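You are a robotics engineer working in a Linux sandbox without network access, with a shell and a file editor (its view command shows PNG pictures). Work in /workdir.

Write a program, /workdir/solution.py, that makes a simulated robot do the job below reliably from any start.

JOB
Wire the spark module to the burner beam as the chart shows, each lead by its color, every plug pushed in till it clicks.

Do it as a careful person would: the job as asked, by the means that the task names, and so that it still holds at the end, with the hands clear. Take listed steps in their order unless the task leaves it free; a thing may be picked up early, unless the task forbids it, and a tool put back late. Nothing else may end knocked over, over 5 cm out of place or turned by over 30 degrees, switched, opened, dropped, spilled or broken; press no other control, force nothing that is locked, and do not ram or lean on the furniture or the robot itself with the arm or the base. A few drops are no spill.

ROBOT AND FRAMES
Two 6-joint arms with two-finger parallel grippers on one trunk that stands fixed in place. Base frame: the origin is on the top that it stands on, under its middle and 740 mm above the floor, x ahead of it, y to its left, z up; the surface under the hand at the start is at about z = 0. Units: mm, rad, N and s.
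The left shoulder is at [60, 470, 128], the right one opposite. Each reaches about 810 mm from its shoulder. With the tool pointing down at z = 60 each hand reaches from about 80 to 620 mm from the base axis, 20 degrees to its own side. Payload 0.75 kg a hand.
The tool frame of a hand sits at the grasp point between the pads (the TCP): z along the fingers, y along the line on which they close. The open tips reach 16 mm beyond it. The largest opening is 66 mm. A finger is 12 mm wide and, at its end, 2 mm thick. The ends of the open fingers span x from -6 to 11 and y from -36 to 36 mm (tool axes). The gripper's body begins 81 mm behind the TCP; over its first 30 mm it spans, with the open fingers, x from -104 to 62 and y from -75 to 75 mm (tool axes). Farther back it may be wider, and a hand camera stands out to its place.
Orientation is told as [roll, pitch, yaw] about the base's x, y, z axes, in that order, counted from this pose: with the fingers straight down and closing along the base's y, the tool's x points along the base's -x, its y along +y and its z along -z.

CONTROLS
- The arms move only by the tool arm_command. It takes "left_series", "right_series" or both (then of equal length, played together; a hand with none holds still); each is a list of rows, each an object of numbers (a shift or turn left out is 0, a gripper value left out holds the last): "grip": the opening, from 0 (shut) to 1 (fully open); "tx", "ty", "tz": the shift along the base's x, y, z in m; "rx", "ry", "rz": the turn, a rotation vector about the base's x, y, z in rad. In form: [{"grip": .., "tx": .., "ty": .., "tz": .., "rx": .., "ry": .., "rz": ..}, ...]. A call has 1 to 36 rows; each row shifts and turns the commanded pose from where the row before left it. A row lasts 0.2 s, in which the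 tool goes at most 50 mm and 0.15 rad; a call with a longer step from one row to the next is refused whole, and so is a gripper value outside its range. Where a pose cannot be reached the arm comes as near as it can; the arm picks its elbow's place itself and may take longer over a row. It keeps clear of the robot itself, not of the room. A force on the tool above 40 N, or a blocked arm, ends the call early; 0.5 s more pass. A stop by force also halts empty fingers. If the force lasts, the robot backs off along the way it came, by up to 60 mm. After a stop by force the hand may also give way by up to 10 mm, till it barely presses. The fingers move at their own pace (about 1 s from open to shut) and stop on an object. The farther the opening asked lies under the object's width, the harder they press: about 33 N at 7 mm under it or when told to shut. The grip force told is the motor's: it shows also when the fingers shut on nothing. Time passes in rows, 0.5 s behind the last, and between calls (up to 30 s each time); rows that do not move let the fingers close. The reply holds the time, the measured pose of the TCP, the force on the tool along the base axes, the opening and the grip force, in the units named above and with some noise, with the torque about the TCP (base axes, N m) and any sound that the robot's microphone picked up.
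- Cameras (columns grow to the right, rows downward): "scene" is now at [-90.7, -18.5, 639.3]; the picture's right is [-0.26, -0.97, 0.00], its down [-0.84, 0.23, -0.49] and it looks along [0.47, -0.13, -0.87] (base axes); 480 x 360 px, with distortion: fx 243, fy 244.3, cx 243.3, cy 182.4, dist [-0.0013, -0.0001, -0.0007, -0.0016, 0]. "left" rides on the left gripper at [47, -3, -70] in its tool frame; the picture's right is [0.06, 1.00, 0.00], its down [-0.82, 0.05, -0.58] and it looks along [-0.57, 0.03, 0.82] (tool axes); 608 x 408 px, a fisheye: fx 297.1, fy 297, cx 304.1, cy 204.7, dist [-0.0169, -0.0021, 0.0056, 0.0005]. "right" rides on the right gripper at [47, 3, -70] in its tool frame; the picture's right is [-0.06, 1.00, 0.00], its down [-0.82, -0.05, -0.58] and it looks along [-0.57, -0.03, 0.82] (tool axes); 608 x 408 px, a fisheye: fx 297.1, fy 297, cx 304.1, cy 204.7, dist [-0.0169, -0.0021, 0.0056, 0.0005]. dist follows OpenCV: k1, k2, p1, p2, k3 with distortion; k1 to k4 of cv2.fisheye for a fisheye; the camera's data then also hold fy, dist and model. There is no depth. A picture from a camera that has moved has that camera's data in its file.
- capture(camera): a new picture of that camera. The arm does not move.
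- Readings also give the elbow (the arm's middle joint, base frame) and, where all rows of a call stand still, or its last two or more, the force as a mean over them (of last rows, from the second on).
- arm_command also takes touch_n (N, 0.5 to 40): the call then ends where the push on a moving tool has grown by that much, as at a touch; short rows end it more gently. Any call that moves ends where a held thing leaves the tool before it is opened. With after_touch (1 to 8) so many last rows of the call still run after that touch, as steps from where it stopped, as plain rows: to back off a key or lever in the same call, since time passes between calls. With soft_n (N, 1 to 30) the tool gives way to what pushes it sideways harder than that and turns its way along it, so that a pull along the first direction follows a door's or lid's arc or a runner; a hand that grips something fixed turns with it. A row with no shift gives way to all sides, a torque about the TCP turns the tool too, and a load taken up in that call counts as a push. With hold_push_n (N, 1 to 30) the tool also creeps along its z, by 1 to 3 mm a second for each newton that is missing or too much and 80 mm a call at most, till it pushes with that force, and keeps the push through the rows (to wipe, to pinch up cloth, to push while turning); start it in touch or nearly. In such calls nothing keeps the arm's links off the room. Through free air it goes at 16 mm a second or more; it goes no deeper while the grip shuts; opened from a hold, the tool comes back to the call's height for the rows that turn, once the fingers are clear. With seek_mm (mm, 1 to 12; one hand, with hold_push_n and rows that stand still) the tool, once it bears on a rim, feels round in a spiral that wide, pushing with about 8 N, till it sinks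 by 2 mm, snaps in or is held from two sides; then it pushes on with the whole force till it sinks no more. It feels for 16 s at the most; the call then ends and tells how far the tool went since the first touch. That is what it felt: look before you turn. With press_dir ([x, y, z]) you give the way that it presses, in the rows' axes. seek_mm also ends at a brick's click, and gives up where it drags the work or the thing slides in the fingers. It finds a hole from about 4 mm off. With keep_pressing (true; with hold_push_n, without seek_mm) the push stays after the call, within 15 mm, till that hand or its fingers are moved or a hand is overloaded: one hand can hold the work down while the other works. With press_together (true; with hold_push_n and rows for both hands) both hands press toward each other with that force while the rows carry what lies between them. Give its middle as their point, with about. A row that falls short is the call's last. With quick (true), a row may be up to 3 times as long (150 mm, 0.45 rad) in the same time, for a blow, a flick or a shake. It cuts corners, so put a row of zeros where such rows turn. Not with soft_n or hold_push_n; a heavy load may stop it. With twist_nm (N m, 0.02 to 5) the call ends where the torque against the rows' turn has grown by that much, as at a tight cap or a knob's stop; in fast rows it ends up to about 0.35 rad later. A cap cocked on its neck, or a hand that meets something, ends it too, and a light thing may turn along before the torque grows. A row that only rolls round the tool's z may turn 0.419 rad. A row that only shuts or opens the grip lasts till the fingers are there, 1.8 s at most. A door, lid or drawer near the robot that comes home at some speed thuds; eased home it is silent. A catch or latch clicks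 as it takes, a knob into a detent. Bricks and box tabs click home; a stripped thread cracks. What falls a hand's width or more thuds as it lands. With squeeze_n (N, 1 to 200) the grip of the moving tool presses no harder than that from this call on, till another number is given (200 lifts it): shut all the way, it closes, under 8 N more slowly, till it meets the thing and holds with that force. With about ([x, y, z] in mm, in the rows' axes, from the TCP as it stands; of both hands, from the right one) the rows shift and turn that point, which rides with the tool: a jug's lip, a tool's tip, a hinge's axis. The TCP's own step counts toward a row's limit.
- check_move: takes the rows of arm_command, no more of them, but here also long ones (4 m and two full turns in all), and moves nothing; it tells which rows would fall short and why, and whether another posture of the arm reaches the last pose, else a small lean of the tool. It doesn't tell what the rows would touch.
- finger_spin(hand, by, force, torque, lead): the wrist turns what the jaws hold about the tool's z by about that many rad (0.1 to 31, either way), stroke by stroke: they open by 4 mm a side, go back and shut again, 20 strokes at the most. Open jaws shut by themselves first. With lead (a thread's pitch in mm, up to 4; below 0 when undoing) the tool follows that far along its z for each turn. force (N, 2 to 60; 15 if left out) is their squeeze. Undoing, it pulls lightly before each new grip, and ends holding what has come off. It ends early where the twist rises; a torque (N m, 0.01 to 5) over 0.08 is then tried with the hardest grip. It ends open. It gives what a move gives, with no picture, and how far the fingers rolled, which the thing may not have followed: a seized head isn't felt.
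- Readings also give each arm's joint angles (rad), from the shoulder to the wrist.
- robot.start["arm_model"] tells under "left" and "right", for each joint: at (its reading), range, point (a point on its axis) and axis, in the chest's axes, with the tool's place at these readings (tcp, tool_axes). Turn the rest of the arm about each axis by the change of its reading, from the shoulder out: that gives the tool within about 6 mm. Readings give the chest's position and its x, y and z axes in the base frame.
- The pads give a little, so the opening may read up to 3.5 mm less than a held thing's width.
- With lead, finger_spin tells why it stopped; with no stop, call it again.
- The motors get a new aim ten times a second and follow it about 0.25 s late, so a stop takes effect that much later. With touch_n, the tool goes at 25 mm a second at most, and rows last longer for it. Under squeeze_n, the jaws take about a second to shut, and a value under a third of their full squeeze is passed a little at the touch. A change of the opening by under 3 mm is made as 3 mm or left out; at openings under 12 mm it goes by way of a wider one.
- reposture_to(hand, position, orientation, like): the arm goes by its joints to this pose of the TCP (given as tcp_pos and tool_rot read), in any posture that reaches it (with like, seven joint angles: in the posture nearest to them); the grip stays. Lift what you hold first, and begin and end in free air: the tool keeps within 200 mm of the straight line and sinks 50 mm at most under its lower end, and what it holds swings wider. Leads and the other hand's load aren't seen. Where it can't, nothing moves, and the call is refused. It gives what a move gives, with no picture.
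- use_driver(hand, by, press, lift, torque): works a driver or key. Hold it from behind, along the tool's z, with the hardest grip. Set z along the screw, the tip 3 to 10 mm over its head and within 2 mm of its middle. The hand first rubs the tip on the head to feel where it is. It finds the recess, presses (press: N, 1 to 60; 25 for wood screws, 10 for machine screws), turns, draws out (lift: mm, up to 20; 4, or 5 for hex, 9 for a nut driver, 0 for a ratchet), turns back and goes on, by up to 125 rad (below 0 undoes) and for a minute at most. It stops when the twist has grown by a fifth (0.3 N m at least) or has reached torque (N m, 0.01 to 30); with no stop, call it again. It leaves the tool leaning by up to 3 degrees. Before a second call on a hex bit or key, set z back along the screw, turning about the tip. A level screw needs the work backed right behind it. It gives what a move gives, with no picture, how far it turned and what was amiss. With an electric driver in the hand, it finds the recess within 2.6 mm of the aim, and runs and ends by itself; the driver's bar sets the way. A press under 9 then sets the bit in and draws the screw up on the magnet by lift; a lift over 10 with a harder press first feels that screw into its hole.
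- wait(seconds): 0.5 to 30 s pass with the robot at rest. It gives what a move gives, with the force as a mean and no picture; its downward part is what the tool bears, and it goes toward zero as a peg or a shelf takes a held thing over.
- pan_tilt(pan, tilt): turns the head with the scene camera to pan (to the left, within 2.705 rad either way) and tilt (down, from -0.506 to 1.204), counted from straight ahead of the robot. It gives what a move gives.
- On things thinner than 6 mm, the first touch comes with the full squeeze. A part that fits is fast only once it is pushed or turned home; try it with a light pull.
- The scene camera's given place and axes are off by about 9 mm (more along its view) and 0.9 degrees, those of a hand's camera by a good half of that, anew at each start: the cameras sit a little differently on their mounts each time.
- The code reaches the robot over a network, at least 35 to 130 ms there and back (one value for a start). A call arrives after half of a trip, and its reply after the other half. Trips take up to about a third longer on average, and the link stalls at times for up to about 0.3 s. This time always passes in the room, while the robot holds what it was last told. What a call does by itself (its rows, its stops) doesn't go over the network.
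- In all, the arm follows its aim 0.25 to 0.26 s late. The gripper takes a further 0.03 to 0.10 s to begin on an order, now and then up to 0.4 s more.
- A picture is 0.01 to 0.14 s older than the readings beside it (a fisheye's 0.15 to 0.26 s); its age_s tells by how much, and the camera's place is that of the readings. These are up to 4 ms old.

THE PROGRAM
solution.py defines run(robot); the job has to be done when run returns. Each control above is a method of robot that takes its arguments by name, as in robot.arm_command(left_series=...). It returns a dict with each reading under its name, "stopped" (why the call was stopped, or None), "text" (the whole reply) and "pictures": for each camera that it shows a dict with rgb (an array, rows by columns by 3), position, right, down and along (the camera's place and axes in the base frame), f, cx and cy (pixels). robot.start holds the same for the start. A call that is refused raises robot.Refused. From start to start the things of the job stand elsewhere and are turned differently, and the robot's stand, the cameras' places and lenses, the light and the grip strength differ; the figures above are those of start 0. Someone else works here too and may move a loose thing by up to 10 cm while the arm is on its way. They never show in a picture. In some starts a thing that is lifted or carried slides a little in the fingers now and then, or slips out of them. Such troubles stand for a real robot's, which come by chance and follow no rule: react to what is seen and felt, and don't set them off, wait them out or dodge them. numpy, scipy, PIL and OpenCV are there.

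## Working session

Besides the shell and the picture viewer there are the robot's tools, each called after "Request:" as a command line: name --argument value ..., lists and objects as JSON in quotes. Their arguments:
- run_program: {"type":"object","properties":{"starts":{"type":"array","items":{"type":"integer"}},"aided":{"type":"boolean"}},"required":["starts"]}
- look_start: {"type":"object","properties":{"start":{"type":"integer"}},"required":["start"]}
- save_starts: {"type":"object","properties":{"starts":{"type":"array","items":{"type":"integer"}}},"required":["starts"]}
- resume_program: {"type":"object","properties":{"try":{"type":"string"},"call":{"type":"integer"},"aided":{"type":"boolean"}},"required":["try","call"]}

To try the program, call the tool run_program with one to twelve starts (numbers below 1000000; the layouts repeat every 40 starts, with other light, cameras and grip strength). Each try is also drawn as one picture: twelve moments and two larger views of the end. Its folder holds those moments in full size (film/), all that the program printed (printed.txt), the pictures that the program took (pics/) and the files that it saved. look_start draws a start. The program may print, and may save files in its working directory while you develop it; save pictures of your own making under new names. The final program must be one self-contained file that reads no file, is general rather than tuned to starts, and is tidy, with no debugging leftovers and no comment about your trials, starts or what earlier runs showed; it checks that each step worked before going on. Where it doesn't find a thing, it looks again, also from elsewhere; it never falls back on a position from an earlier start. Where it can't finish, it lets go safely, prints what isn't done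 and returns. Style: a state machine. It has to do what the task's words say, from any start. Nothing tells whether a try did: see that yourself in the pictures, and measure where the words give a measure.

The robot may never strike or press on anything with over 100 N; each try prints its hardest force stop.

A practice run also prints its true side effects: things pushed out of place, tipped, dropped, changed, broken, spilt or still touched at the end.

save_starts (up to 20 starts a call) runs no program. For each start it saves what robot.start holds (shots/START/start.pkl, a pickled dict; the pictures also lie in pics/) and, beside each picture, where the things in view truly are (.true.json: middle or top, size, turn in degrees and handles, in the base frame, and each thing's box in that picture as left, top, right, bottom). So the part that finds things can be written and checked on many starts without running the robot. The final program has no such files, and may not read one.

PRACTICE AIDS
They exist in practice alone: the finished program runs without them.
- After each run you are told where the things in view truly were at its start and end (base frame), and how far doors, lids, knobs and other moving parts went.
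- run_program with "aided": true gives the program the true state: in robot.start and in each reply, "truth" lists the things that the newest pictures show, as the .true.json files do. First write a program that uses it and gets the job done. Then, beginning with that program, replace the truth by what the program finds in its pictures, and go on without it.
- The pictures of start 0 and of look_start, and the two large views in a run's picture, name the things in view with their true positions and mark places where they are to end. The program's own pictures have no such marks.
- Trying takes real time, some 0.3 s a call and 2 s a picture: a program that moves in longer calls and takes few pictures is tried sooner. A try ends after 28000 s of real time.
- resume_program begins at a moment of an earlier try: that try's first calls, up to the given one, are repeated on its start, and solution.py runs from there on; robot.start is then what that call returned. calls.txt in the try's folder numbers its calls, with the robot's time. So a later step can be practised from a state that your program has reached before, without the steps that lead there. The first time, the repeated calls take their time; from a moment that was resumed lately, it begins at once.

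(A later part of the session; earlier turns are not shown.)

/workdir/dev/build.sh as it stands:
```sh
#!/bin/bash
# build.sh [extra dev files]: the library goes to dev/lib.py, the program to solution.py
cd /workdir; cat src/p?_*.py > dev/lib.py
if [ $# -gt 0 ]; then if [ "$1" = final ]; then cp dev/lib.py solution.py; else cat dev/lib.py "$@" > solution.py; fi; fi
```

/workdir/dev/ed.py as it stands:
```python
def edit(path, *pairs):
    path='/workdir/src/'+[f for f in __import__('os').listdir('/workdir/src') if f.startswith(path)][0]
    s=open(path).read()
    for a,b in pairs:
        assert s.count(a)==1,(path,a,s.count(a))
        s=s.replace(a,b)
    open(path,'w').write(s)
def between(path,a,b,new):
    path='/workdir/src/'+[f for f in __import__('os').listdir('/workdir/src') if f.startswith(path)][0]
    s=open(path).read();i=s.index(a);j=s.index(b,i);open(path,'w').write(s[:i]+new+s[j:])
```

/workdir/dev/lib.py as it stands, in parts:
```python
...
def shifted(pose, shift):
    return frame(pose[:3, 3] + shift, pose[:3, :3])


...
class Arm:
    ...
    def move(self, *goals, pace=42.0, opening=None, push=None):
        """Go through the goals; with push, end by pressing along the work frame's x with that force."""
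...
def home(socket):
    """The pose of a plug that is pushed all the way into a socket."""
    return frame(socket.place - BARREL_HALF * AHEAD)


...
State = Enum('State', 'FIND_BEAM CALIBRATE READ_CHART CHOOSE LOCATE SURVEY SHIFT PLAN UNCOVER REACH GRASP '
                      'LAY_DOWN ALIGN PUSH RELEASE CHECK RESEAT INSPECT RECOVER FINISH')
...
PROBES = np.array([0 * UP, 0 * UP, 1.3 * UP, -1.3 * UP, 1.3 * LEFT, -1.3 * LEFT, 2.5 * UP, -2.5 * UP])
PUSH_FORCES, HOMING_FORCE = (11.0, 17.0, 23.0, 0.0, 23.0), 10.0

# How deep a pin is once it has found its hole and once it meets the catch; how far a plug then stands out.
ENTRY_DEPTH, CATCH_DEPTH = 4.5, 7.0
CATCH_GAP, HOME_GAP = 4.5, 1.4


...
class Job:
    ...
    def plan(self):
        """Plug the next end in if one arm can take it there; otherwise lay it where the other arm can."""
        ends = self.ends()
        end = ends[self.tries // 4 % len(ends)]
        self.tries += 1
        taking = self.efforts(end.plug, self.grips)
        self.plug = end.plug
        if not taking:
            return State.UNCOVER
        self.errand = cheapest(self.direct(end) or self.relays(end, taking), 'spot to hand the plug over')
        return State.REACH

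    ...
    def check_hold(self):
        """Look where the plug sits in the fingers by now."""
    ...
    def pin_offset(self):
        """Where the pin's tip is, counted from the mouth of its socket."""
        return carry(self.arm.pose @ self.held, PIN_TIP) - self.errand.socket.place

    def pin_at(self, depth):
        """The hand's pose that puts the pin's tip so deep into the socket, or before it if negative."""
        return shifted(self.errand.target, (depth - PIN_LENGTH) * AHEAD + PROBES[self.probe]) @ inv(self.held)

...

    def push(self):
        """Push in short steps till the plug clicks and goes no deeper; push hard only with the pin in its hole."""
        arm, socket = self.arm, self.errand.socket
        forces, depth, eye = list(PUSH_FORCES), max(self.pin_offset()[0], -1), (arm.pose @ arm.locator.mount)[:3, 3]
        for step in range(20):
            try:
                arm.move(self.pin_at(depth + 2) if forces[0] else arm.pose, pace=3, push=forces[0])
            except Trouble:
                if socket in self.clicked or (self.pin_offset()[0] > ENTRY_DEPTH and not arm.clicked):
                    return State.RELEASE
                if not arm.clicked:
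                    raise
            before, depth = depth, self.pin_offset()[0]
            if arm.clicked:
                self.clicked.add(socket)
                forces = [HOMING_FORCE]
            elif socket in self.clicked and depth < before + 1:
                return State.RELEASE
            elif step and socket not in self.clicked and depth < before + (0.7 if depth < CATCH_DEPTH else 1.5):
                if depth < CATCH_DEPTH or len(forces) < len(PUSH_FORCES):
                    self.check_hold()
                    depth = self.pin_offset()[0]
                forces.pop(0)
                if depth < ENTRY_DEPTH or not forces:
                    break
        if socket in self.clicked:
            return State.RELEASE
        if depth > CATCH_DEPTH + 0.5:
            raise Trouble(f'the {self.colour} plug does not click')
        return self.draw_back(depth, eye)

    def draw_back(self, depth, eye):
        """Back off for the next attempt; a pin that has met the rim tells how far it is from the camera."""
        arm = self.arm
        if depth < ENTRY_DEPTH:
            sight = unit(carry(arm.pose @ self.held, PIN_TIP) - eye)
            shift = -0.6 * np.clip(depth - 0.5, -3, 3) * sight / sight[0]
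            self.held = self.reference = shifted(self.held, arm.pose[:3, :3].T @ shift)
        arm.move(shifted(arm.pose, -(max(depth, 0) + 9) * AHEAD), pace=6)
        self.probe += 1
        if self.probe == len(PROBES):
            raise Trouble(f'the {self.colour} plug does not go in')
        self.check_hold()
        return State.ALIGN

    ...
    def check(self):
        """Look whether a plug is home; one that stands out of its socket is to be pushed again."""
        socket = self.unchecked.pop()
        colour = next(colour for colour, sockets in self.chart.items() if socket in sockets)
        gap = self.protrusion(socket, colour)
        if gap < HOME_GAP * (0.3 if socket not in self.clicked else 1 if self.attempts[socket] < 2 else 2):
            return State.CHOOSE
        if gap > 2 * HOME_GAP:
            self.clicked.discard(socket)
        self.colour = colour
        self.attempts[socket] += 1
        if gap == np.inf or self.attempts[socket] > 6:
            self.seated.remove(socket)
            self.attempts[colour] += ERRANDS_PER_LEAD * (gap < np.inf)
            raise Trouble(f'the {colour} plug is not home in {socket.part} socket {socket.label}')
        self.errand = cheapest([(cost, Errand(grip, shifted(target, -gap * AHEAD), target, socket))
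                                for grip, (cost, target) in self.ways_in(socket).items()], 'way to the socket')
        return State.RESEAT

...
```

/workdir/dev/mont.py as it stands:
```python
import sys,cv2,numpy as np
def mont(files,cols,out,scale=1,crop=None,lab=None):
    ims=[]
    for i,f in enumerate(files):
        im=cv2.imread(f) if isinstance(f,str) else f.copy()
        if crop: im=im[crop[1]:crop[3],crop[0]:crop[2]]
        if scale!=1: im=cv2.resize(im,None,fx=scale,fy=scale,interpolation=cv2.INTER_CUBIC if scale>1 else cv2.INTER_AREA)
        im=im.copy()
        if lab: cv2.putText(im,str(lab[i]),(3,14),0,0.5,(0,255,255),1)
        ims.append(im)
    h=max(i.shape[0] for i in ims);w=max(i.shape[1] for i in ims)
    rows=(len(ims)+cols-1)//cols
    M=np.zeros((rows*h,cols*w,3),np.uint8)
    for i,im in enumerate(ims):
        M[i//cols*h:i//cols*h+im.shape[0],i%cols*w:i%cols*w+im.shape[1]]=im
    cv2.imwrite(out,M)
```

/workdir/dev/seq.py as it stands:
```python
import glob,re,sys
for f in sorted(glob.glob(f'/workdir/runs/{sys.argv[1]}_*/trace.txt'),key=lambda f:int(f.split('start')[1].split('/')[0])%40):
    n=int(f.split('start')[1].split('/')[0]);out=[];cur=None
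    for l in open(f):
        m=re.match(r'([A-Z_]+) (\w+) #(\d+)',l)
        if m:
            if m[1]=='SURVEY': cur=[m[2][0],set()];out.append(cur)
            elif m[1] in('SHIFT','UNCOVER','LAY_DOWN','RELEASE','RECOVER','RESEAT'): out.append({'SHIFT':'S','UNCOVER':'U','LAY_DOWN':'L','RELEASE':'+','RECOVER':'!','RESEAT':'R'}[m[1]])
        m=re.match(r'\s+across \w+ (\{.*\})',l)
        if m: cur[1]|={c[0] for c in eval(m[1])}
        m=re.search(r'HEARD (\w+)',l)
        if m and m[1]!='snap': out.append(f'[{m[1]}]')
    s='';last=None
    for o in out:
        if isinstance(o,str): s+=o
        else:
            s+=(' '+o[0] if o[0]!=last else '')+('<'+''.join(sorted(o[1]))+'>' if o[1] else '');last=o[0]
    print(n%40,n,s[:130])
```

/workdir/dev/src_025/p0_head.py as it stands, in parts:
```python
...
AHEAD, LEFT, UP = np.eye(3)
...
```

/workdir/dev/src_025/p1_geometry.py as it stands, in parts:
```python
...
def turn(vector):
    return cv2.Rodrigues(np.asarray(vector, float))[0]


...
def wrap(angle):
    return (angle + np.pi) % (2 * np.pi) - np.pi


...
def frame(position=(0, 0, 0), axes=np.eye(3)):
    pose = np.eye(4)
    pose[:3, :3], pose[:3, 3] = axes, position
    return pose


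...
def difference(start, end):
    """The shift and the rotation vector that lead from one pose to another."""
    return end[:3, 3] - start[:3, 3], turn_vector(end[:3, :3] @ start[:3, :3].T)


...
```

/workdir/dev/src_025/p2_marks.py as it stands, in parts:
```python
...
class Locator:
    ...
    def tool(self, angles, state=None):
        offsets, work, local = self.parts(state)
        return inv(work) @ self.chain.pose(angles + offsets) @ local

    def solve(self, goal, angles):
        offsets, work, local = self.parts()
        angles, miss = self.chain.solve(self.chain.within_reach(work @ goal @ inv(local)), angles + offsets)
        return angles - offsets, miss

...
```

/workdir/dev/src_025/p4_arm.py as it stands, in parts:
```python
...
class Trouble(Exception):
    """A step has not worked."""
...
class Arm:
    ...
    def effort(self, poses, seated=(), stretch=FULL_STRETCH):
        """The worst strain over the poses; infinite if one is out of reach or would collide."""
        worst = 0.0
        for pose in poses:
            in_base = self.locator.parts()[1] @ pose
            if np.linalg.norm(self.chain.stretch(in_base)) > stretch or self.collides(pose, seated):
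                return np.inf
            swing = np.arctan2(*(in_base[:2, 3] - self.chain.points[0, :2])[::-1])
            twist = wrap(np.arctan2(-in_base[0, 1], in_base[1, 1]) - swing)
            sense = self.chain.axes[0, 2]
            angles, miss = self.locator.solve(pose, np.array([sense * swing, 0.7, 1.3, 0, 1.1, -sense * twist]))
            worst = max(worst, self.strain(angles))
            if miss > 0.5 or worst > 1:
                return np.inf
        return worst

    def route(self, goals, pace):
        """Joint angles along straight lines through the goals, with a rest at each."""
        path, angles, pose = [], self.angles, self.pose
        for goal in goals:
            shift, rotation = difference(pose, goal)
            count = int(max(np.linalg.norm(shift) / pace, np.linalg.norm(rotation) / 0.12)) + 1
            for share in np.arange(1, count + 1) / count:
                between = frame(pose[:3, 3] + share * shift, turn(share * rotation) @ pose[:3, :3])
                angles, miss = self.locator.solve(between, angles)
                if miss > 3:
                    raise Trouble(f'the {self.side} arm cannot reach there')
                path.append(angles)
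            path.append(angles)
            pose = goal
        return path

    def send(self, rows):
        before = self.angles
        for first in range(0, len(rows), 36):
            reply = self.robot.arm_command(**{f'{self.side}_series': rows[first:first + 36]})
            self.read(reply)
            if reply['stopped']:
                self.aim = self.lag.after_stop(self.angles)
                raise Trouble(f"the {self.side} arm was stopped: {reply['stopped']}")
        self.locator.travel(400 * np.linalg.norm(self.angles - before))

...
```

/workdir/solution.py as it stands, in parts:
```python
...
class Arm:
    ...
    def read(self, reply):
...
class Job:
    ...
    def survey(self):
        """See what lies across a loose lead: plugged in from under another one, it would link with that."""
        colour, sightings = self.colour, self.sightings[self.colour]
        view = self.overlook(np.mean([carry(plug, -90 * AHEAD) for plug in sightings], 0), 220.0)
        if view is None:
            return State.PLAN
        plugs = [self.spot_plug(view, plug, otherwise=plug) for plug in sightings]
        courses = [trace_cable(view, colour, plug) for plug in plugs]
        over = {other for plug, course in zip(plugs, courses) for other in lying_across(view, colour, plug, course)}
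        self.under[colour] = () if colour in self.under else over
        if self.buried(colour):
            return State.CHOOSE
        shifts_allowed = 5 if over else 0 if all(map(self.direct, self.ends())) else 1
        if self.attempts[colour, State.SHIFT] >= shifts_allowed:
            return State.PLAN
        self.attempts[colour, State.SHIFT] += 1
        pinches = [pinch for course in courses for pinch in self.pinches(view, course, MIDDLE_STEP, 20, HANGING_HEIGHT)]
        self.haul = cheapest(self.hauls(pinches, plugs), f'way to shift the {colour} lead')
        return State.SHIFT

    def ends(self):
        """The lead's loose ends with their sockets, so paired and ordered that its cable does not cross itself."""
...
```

```bash
cd /workdir/dev; cat > x3.py <<'E'
from ed import *
edit('p4',("twist = wrap(np.arctan2(-in_base[0, 1], in_base[1, 1]) - swing)","twist = np.arctan2(-in_base[0, 1], in_base[1, 1]) - swing"))
between('p4','    def route(self','    def send(self','''    def line(self, angles, goal, pace, spin):
        """Joint angles from these along a straight line to the goal, with a further spin about the vertical."""
        pose, path = self.locator.tool(angles), []
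        shift, rotation = difference(pose, goal)
        count = int(max(np.linalg.norm(shift) / pace, np.linalg.norm(rotation + spin * UP) / 0.12)) + 1
        for share in np.arange(1, count + 1) / count:
            axes = turn(share * spin * UP) @ turn(share * rotation) @ pose[:3, :3]
            angles, miss = self.locator.solve(frame(pose[:3, 3] + share * shift, axes), angles)
            if miss > 3:
                return None
            path.append(angles)
        return path

    def route(self, goals, pace):
        """Joint angles through the goals, with a rest at each; in free air the wrist may go the long way round."""
        path = [self.angles]
        for start, goal in zip((self.pose, *goals), goals):
            spins = (0, 2 * np.pi, -2 * np.pi) if min(start[2, 3], goal[2, 3]) > 60 else (0,)
            line = next(filter(None, (self.line(path[-1], goal, pace, spin) for spin in spins)), None)
            if line is None:
                raise Trouble(f'the {self.side} arm cannot reach there')
            path += line + line[-1:]
        return path[1:]

''')
E
python x3.py; ./build.sh; sed -n '/^class Locator/,/^def /p' ../src/p2_marks.py | sed -n 1,75p; python rt.py 1
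```

```text
class Locator:
    """Turns an arm's joint readings into the tool's true pose in the work frame.

    Its state holds the joints' offsets, the work frame's place and turn, a lasting
    error of the tool's pose, and a local one that fades as the arm moves on.
    """

    LOCAL = np.array([1.0, 1.0, 1.2, 0.004, 0.004, 0.004])

    def __init__(self, chain, work_place):
        self.chain = chain
        self.state = np.r_[np.zeros(6), work_place[:2], np.zeros(14)]
        self.cover = np.diag(np.r_[0.025, 0.012, 0.015, 0.06, 0.03, 0.04, 15, 15, 2, 0.08,
                                   2.5, 2.5, 2.5, 0.01, 0.018, 0.01, self.LOCAL]) ** 2
        self.mount = None

    def parts(self, state=None):
        state = self.state if state is None else state
        error = state[10:16] + state[16:]
        return state[:6], frame(state[6:9], turn(UP * state[9])), frame(error[:3], turn(error[3:]))

    def tool(self, angles, state=None):
        offsets, work, local = self.parts(state)
        return inv(work) @ self.chain.pose(angles + offsets) @ local

    def solve(self, goal, angles):
        offsets, work, local = self.parts()
        angles, miss = self.chain.solve(self.chain.within_reach(work @ goal @ inv(local)), angles + offsets)
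        return angles - offsets, miss

    def travel(self, length):
        keep = np.r_[np.ones(16), np.full(6, np.exp(-(length + 2) / 200))]
        self.state = self.state * keep
        self.cover = self.cover * np.outer(keep, keep) + np.diag((1 - keep ** 2) * np.r_[np.zeros(16), self.LOCAL] ** 2)

    def doubt(self, angles, state, cover, points):
        """How far, in mm, points may lie from where the camera expects them."""
        def seen(state):
            return carry(inv(self.tool(angles, state) @ self.mount), points)

        middle = seen(state)
        return np.sqrt(sum(((seen(state + 1e-2 * column) - middle) ** 2).sum(1)
                           for column in np.linalg.cholesky(cover).T)) * 1e2

    def adjust(self, view, angles, found, guess):
        places = np.array([MARKS[index].place for index in found])
        pixels = np.array(list(found.values()))
        noise = np.hypot(0.3, 0.12 / view.grain(places))[:, None]

        def errors(state):
            return ((view.project(places, self.tool(angles, state) @ self.mount) - pixels) / noise).ravel()

        state, cover = estimate(self.state, self.cover, errors, guess)
        view.pose = self.tool(angles, state) @ self.mount
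        fits = np.abs(errors(state)).reshape(-1, 2).max(1) < 4
        return state, cover, [index for index, fit in zip(found, fits) if fit]

    def grow(self, view, angles, wanted, found):
        """From the marks found so far, find more of the wanted ones, the surest first."""
        state, cover, waiting = self.state, self.cover, [index for index in wanted if index not in found]
        doubts = None
        while waiting:
            if doubts is None:
                if found:
                    state, cover, _ = self.adjust(view, angles, found, state)
                doubts = self.doubt(angles, state, cover, [mark.place for mark in MARKS])
            index = min(waiting, key=lambda index: doubts[index] + 5 * (not MARKS[index].drawing.text))
            waiting.remove(index)
            score, pixel = match(view, MARKS[index], min(2 + 3 * doubts[index], 16))
            if score > 0.75:
                found[index], doubts = pixel, None
        return found

    def register(self, view, angles, filled):
        """Correct the state and the view's pose by the sockets in view; returns those that were used."""
0 0 500
```

```bash
cd /workdir/dev; cat > x3.py <<'E'
from ed import *
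edit('p5',("PUSH_FORCES, HOMING_FORCE = (11.0, 17.0, 23.0, 0.0, 23.0), 10.0","PUSH_FORCES, HOMING_FORCES = (11.0, 17.0, 23.0, 0.0, 23.0), (10.0, 16.0, 0.0, 16.0)"),
("""# How deep a pin is once it has found its hole and once it meets the catch; how far a plug then stands out.
ENTRY_DEPTH, CATCH_DEPTH = 4.5, 7.0
CATCH_GAP, HOME_GAP = 4.5, 1.4
""","""# How deep a pin is once it has found its hole, once it meets the catch and once it is home;
# how far a plug stands out at the most before the catch, behind the catch and at home.
ENTRY_DEPTH, CATCH_DEPTH, HOME_DEPTH = 4.5, 7.0, 12.8
CATCH_GAP, CAUGHT_GAP, HOME_GAP = 4.5, 2.5, 0.6
"""),
("""        if gap < HOME_GAP * (0.3 if socket not in self.clicked else 1 if self.attempts[socket] < 2 else 2):
            return State.CHOOSE
        if gap > 2 * HOME_GAP:
""","""        if gap < (CAUGHT_GAP if socket in self.clicked and self.attempts[socket] > 1 else HOME_GAP):
            return State.CHOOSE
        if gap > CAUGHT_GAP:
"""),
("""        if not taking:
            return State.UNCOVER
""","""        if not taking or self.tries % 7 == 0:
            return State.UNCOVER
"""),
)
between('p5','    def push(self)','    def draw_back(','''    def push(self):
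        """Push in short steps till the plug clicks and goes no deeper; push hard only with the pin in its hole."""
        arm, socket = self.arm, self.errand.socket
        forces = list(HOMING_FORCES if socket in self.clicked else PUSH_FORCES)
        depth, eye, relief = max(self.pin_offset()[0], -1), (arm.pose @ arm.locator.mount)[:3, 3], np.zeros(3)
        for step in range(24):
            try:
                arm.move(shifted(self.pin_at(depth + 2), relief) if forces[0] else arm.pose, pace=3, push=forces[0])
            except Trouble:
                if socket in self.clicked or (self.pin_offset()[0] > ENTRY_DEPTH and not arm.clicked):
                    return State.RELEASE
                if not arm.clicked:
                    raise
            before, depth = depth, self.pin_offset()[0]
            if arm.clicked:
                self.clicked.add(socket)
                forces = list(HOMING_FORCES)
            elif socket in self.clicked and depth < before + 1:
                forces.pop(0)
                if depth > HOME_DEPTH or not forces:
                    break
            elif step and socket not in self.clicked and depth < before + (0.7 if depth < CATCH_DEPTH else 1.5):
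                if depth < CATCH_DEPTH or len(forces) < len(PUSH_FORCES):
                    self.check_hold()
                    depth = self.pin_offset()[0]
                askew = (self.pin_offset() - PROBES[self.probe]) * [0, 1, 1]
                relief = np.clip(relief - askew * (np.abs(askew) > 1.1), -2.5, 2.5)
                forces.pop(0)
                if depth < ENTRY_DEPTH or not forces:
                    break
        if socket in self.clicked:
            return State.RELEASE
        if depth > CATCH_DEPTH + 0.5:
            raise Trouble(f'the {self.colour} plug does not click')
        return self.draw_back(depth, eye)

''')
E
python x3.py; ./build.sh dev/debug.py; awk 'length>120' lib.py; python seq.py 025 | cut -c1-400
```

```text
0 720  r++ w++ b<r>S++ y<b>S+L+ gSL++
1 761  w<y> r++ b<r>S++ g<r>S++ y<g>SU++ w<bg>S++
3 803  r++ w++ b<r>S++ gS++ yS++
5 845  r<b> w+!+ b++ r++ ySL++ gSL+L+
7 887  w!S++ r<bw> b++ r<bw>S++ y<w>S+!!!!!! gSL++!!!!!!!!!!!!!!!!!!!!!!!!!!!!!!!!
10 930  w++ r+U+ b<r>S++ g<r>S++ yS++
11 971  r<b> w++ b<r>S!<r>S++ r++ yS++ gS++
13 1013  r++ w<y> bS++ g<r>S++ ySLU++R!U+ w<y>S!<y>S++R+
14 1054  r++ w++ b<r>S++ ySU++ gS++
16 1096  r++ w++ b<r>S++ ySU!U!UL++ gS++
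17 1137  r++ w<y> b<r>S++ ySU!U!U!U!++ w<b>S++ gSL++
25 1185  r++ w++ b<gr> gS++ b<r>S++ yS++
```

```bash
cd /workdir/dev; n=$(grep -n "^SHIFT yellow" ../runs/025_start1137/trace.txt | head -1 | cut -d: -f1); sed -n "$((n+10)),$((n+110))p" ../runs/025_start1137/trace.txt | grep -v " mv \| grip \|^CHOOSE\|^LOCATE\|^RECOVER" | cut -c1-200
```

```text
   #196 pic67 r marks 0 jump [0. 0. 0.] cpu 0.1
   #203 pic68 r marks 7 jump [ 0.   0.1 -0.1] cpu 0.8
     found yellow ['1.20 [-302.1   -4.2    5.6] y7.6 r-8.0', '1.20 [-287.   -38.4    6. ] y15.5 r-5.4'] T[137.0, -104.0, 7.0] y6 r0 T[152.0, -138.0, 7.0] y16 r0
SURVEY yellow #203 sim 420 real 974
   #205 pic69 r marks 0 jump [0. 0. 0.] cpu 0.1
     found yellow ['1.20 [-302.5   -4.7    7. ] y7.8 r-4.4', '1.20 [-286.9  -38.4    6.2] y16.1 r-3.7'] T[137.0, -104.0, 7.0] y6 r0 T[152.0, -138.0, 7.0] y16 r0
     found yellow ['1.20 [-302.5   -4.7    7. ] y7.8 r-4.4', '1.20 [-286.9  -38.4    6.2] y16.1 r-3.7'] T[137.0, -104.0, 7.0] y6 r0 T[152.0, -138.0, 7.0] y16 r0
     across yellow set() steps 30
     across yellow set() steps 36
PLAN yellow #205 sim 423 real 988
UNCOVER yellow #205 sim 423 real 988
   #209 pic70 r marks 3 jump [-0.   0.2 -0.2] cpu 0.4
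     found yellow ['1.20 [-303.    -4.3    7. ] y7.7 r-4.2', '1.20 [-287.6  -38.2    6.9] y16.0 r-3.5'] T[137.0, -104.0, 7.0] y6 r0 T[152.0, -138.0, 7.0] y16 r0
  TROUBLE there is no hold on the yellow cable
   #213 pic71 r marks 4 jump [-0.1  0.3 -0.1] cpu 0.6
     found yellow ['1.20 [-302.7   -4.3    6.1] y8.1 r-5.2', '1.20 [-287.1  -38.2    5.9] y16.6 r-5.7'] T[137.0, -104.0, 7.0] y6 r0 T[152.0, -138.0, 7.0] y16 r0
SURVEY yellow #213 sim 434 real 1008
   #215 pic72 r marks 0 jump [0. 0. 0.] cpu 0.0
     found yellow ['1.20 [-302.7   -4.2    6.6] y8.3 r-4.0', '1.20 [-287.8  -38.6    7.3] y16.0 r-2.7'] T[137.0, -104.0, 7.0] y6 r0 T[152.0, -138.0, 7.0] y16 r0
     found yellow ['1.20 [-302.7   -4.2    6.6] y8.3 r-4.0', '1.20 [-287.8  -38.6    7.3] y16.0 r-2.7'] T[137.0, -104.0, 7.0] y6 r0 T[152.0, -138.0, 7.0] y16 r0
     across yellow set() steps 30
     across yellow set() steps 35
PLAN yellow #215 sim 437 real 1018
UNCOVER yellow #215 sim 437 real 1018
   #219 pic73 r marks 2 jump [-0.1  0.1  0.1] cpu 0.3
     found yellow ['1.20 [-303.    -4.2    6.9] y6.9 r-1.8', '1.20 [-288.   -38.2    7.4] y15.6 r-3.5'] T[137.0, -104.0, 7.0] y6 r0 T[152.0, -138.0, 7.0] y16 r0
  TROUBLE there is no hold on the yellow cable
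   #223 pic74 r marks 4 jump [-0.1  0.2 -0. ] cpu 0.5
     found yellow ['1.20 [-302.2   -3.7    5.6] y9.1 r-7.7', '1.17 [-287.3  -38.2    6.8] y16.5 r-6.0'] T[137.0, -104.0, 7.0] y6 r0 T[152.0, -138.0, 7.0] y16 r0
SURVEY yellow #223 sim 447 real 1033
   #225 pic75 r marks 0 jump [0. 0. 0.] cpu 0.0
     found yellow ['1.20 [-302.9   -4.8    6.7] y7.9 r-3.8', '1.20 [-287.6  -38.7    6.6] y16.6 r-3.9'] T[137.0, -104.0, 7.0] y6 r0 T[152.0, -138.0, 7.0] y16 r0
     found yellow ['1.20 [-302.9   -4.8    6.7] y7.9 r-3.8', '1.20 [-287.6  -38.7    6.6] y16.6 r-3.9'] T[137.0, -104.0, 7.0] y6 r0 T[152.0, -138.0, 7.0] y16 r0
     across yellow set() steps 30
     across yellow set() steps 35
PLAN yellow #225 sim 450 real 1039
UNCOVER yellow #225 sim 450 real 1039
   #229 pic76 r marks 2 jump [-0.1  0.2 -0.1] cpu 0.3
     found yellow ['1.20 [-303.    -4.1    6.7] y7.2 r-2.7', '1.20 [-288.   -38.     7.2] y15.7 r-2.5'] T[137.0, -104.0, 7.0] y6 r0 T[152.0, -138.0, 7.0] y16 r0
  TROUBLE there is no hold on the yellow cable
   #233 pic77 r marks 4 jump [-0.1  0.2 -0. ] cpu 0.6
     found yellow ['1.20 [-302.6   -4.2    6.7] y8.7 r-6.5', '1.20 [-287.1  -38.1    5.9] y16.4 r-3.6'] T[137.0, -104.0, 7.0] y6 r0 T[152.0, -138.0, 7.0] y16 r0
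SURVEY yellow #233 sim 460 real 1054
   #235 pic78 r marks 0 jump [0. 0. 0.] cpu 0.0
     found yellow ['1.20 [-303.    -4.4    6.6] y7.9 r-3.7', '1.20 [-287.6  -38.4    6.6] y16.6 r-5.0'] T[137.0, -104.0, 7.0] y6 r0 T[152.0, -138.0, 7.0] y16 r0
     found yellow ['1.20 [-303.    -4.4    6.6] y7.9 r-3.7', '1.20 [-287.6  -38.4    6.6] y16.6 r-5.0'] T[137.0, -104.0, 7.0] y6 r0 T[152.0, -138.0, 7.0] y16 r0
     across yellow set() steps 31
     across yellow set() steps 35
PLAN yellow #235 sim 463 real 1060
UNCOVER yellow #235 sim 463 real 1060
   #239 pic79 r marks 3 jump [-0.   0.  -0.2] cpu 0.6
     found yellow ['1.20 [-303.2   -4.4    7.1] y7.2 r-2.6', '1.20 [-287.8  -38.2    6.9] y15.9 r-2.4'] T[137.0, -104.0, 7.0] y6 r0 T[152.0, -138.0, 7.0] y16 r0
  TROUBLE there is no hold on the yellow cable
   #243 pic80 r marks 4 jump [0.  0.1 0.1] cpu 0.6
```

```bash
cd /workdir/dev; n=$(grep -n "^SHIFT yellow" ../runs/025_start1137/trace.txt | head -1 | cut -d: -f1); sed -n "$((n-4)),$((n+14))p" ../runs/025_start1137/trace.txt | cut -c1-200; python see.py 25_1137 65,66,68,70 2 1
```

```text
     across yellow set() steps 37
   #186 r mv [-226.5   56.3  200. ] err [-0.8 -0.4  4. ] rot [ 0.1 -0.3 -0.3] F [ -4.8 -11.9  -5.7] w 65.9  st 0.00
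   #187 pic65 r marks 15 jump [-0.1 -0.4 -0.5] cpu 1.6
   errand haul yellow right 0.55 False 31 [-324. -134.    2.] y20.3 r0.0 -> [-290.   -43.7    6.5] y0.0 r0.0
SHIFT yellow #187 sim 358 real 918
   #188 r mv [-329.8 -136.2   61.5] err [ 1.   0.2 -2.3] rot [-0.2 -0.2 -0. ] F [-1.  -0.2  3.7] w 26.0  st 0.00
   #189 pic66 r marks 4 jump [ 0.1 -0.3  0.3] cpu 0.6
     cable yellow [-324.4 -132.8    2. ] y25.2 r0.0 d [0.  1.3 0. ]
   #190 r mv [-330.  -135.4   20.5] err [ 0.  -1.5 -0.5] rot [-0.1  0.  -0.2] F [-1.9  1.4  5.3] w 18.1  st 0.00
   #191 r mv [-330.  -135.4   18.5] err [-0.6  1.1  0.5] rot [0.3 0.1 0.2] F [ 2.5 -6.9  1.1] w 18.1  st 0.00
   #192 r mv [-330.  -135.4   17. ] err [-0.7  0.8  0.5] rot [ 0.1 -0.  -0. ] F [0.8 2.1 7.7] w 17.9  st 0.00
   #193 r mv [-330.  -135.4   15.5] err [-0.8  0.9  2. ] rot [ 0.2 -0.1  0.1] F [-6.3 -2.1 16.4] w 17.9  st 0.00
   #194 r mv [-330.8 -134.6   17.5] err [-0.1 -0.1 -0.1] rot [0.1 0.1 0.1] F [-4.8  0.9  0.1] w 17.9  st 0.00
   #195 grip 0 -> 2.5
   #196 pic67 r marks 0 jump [0. 0. 0.] cpu 0.1
   #197 r mv [-329.8 -136.2  298.5] err [-0.7 -0.  -3.3] rot [-0.4  0.3  0.4] F [ 2.3 -6.3 -7.6] w 2.5  st 0.00
   #199 r mv [-485.   -43.7   26.5] err [-0.2  1.3  1.3] rot [0.4 0.1 0.2] F [ 5.4 -6.2  3.2] w 2.5  st 0.00
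   #200 grip 24.0 -> 24.3
   #201 r mv [-487.1  -41.7   80. ] err [-1.7 -0.5  1.6] rot [ 0.  -0.1 -0.2] F [ 0.6  0.8 -6.8] w 24.3  st 0.00
```

View /workdir/v/a.png

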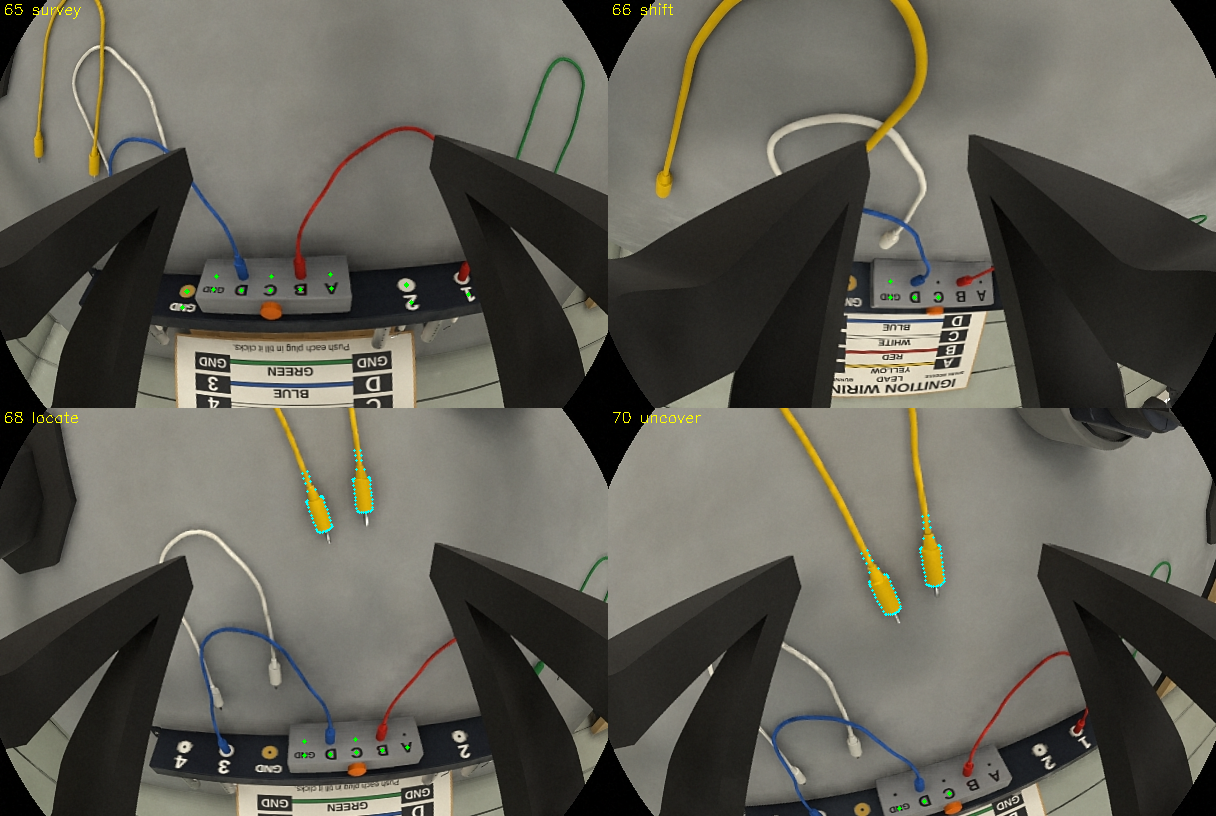

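```bash
cd /workdir/dev; cat > x3.py <<'E'
from ed import *
edit('p5',("shifts_allowed = 5 if over else 0 if all(map(self.direct, self.ends())) else 1","shifts_allowed = 5 if over else self.tries // 8 + (not all(map(self.direct, self.ends())))"))
E
python x3.py; ./build.sh dev/debug.py; python -c "import ast;ast.parse(open('/workdir/solution.py').read())"
```

```text
(no output)
```

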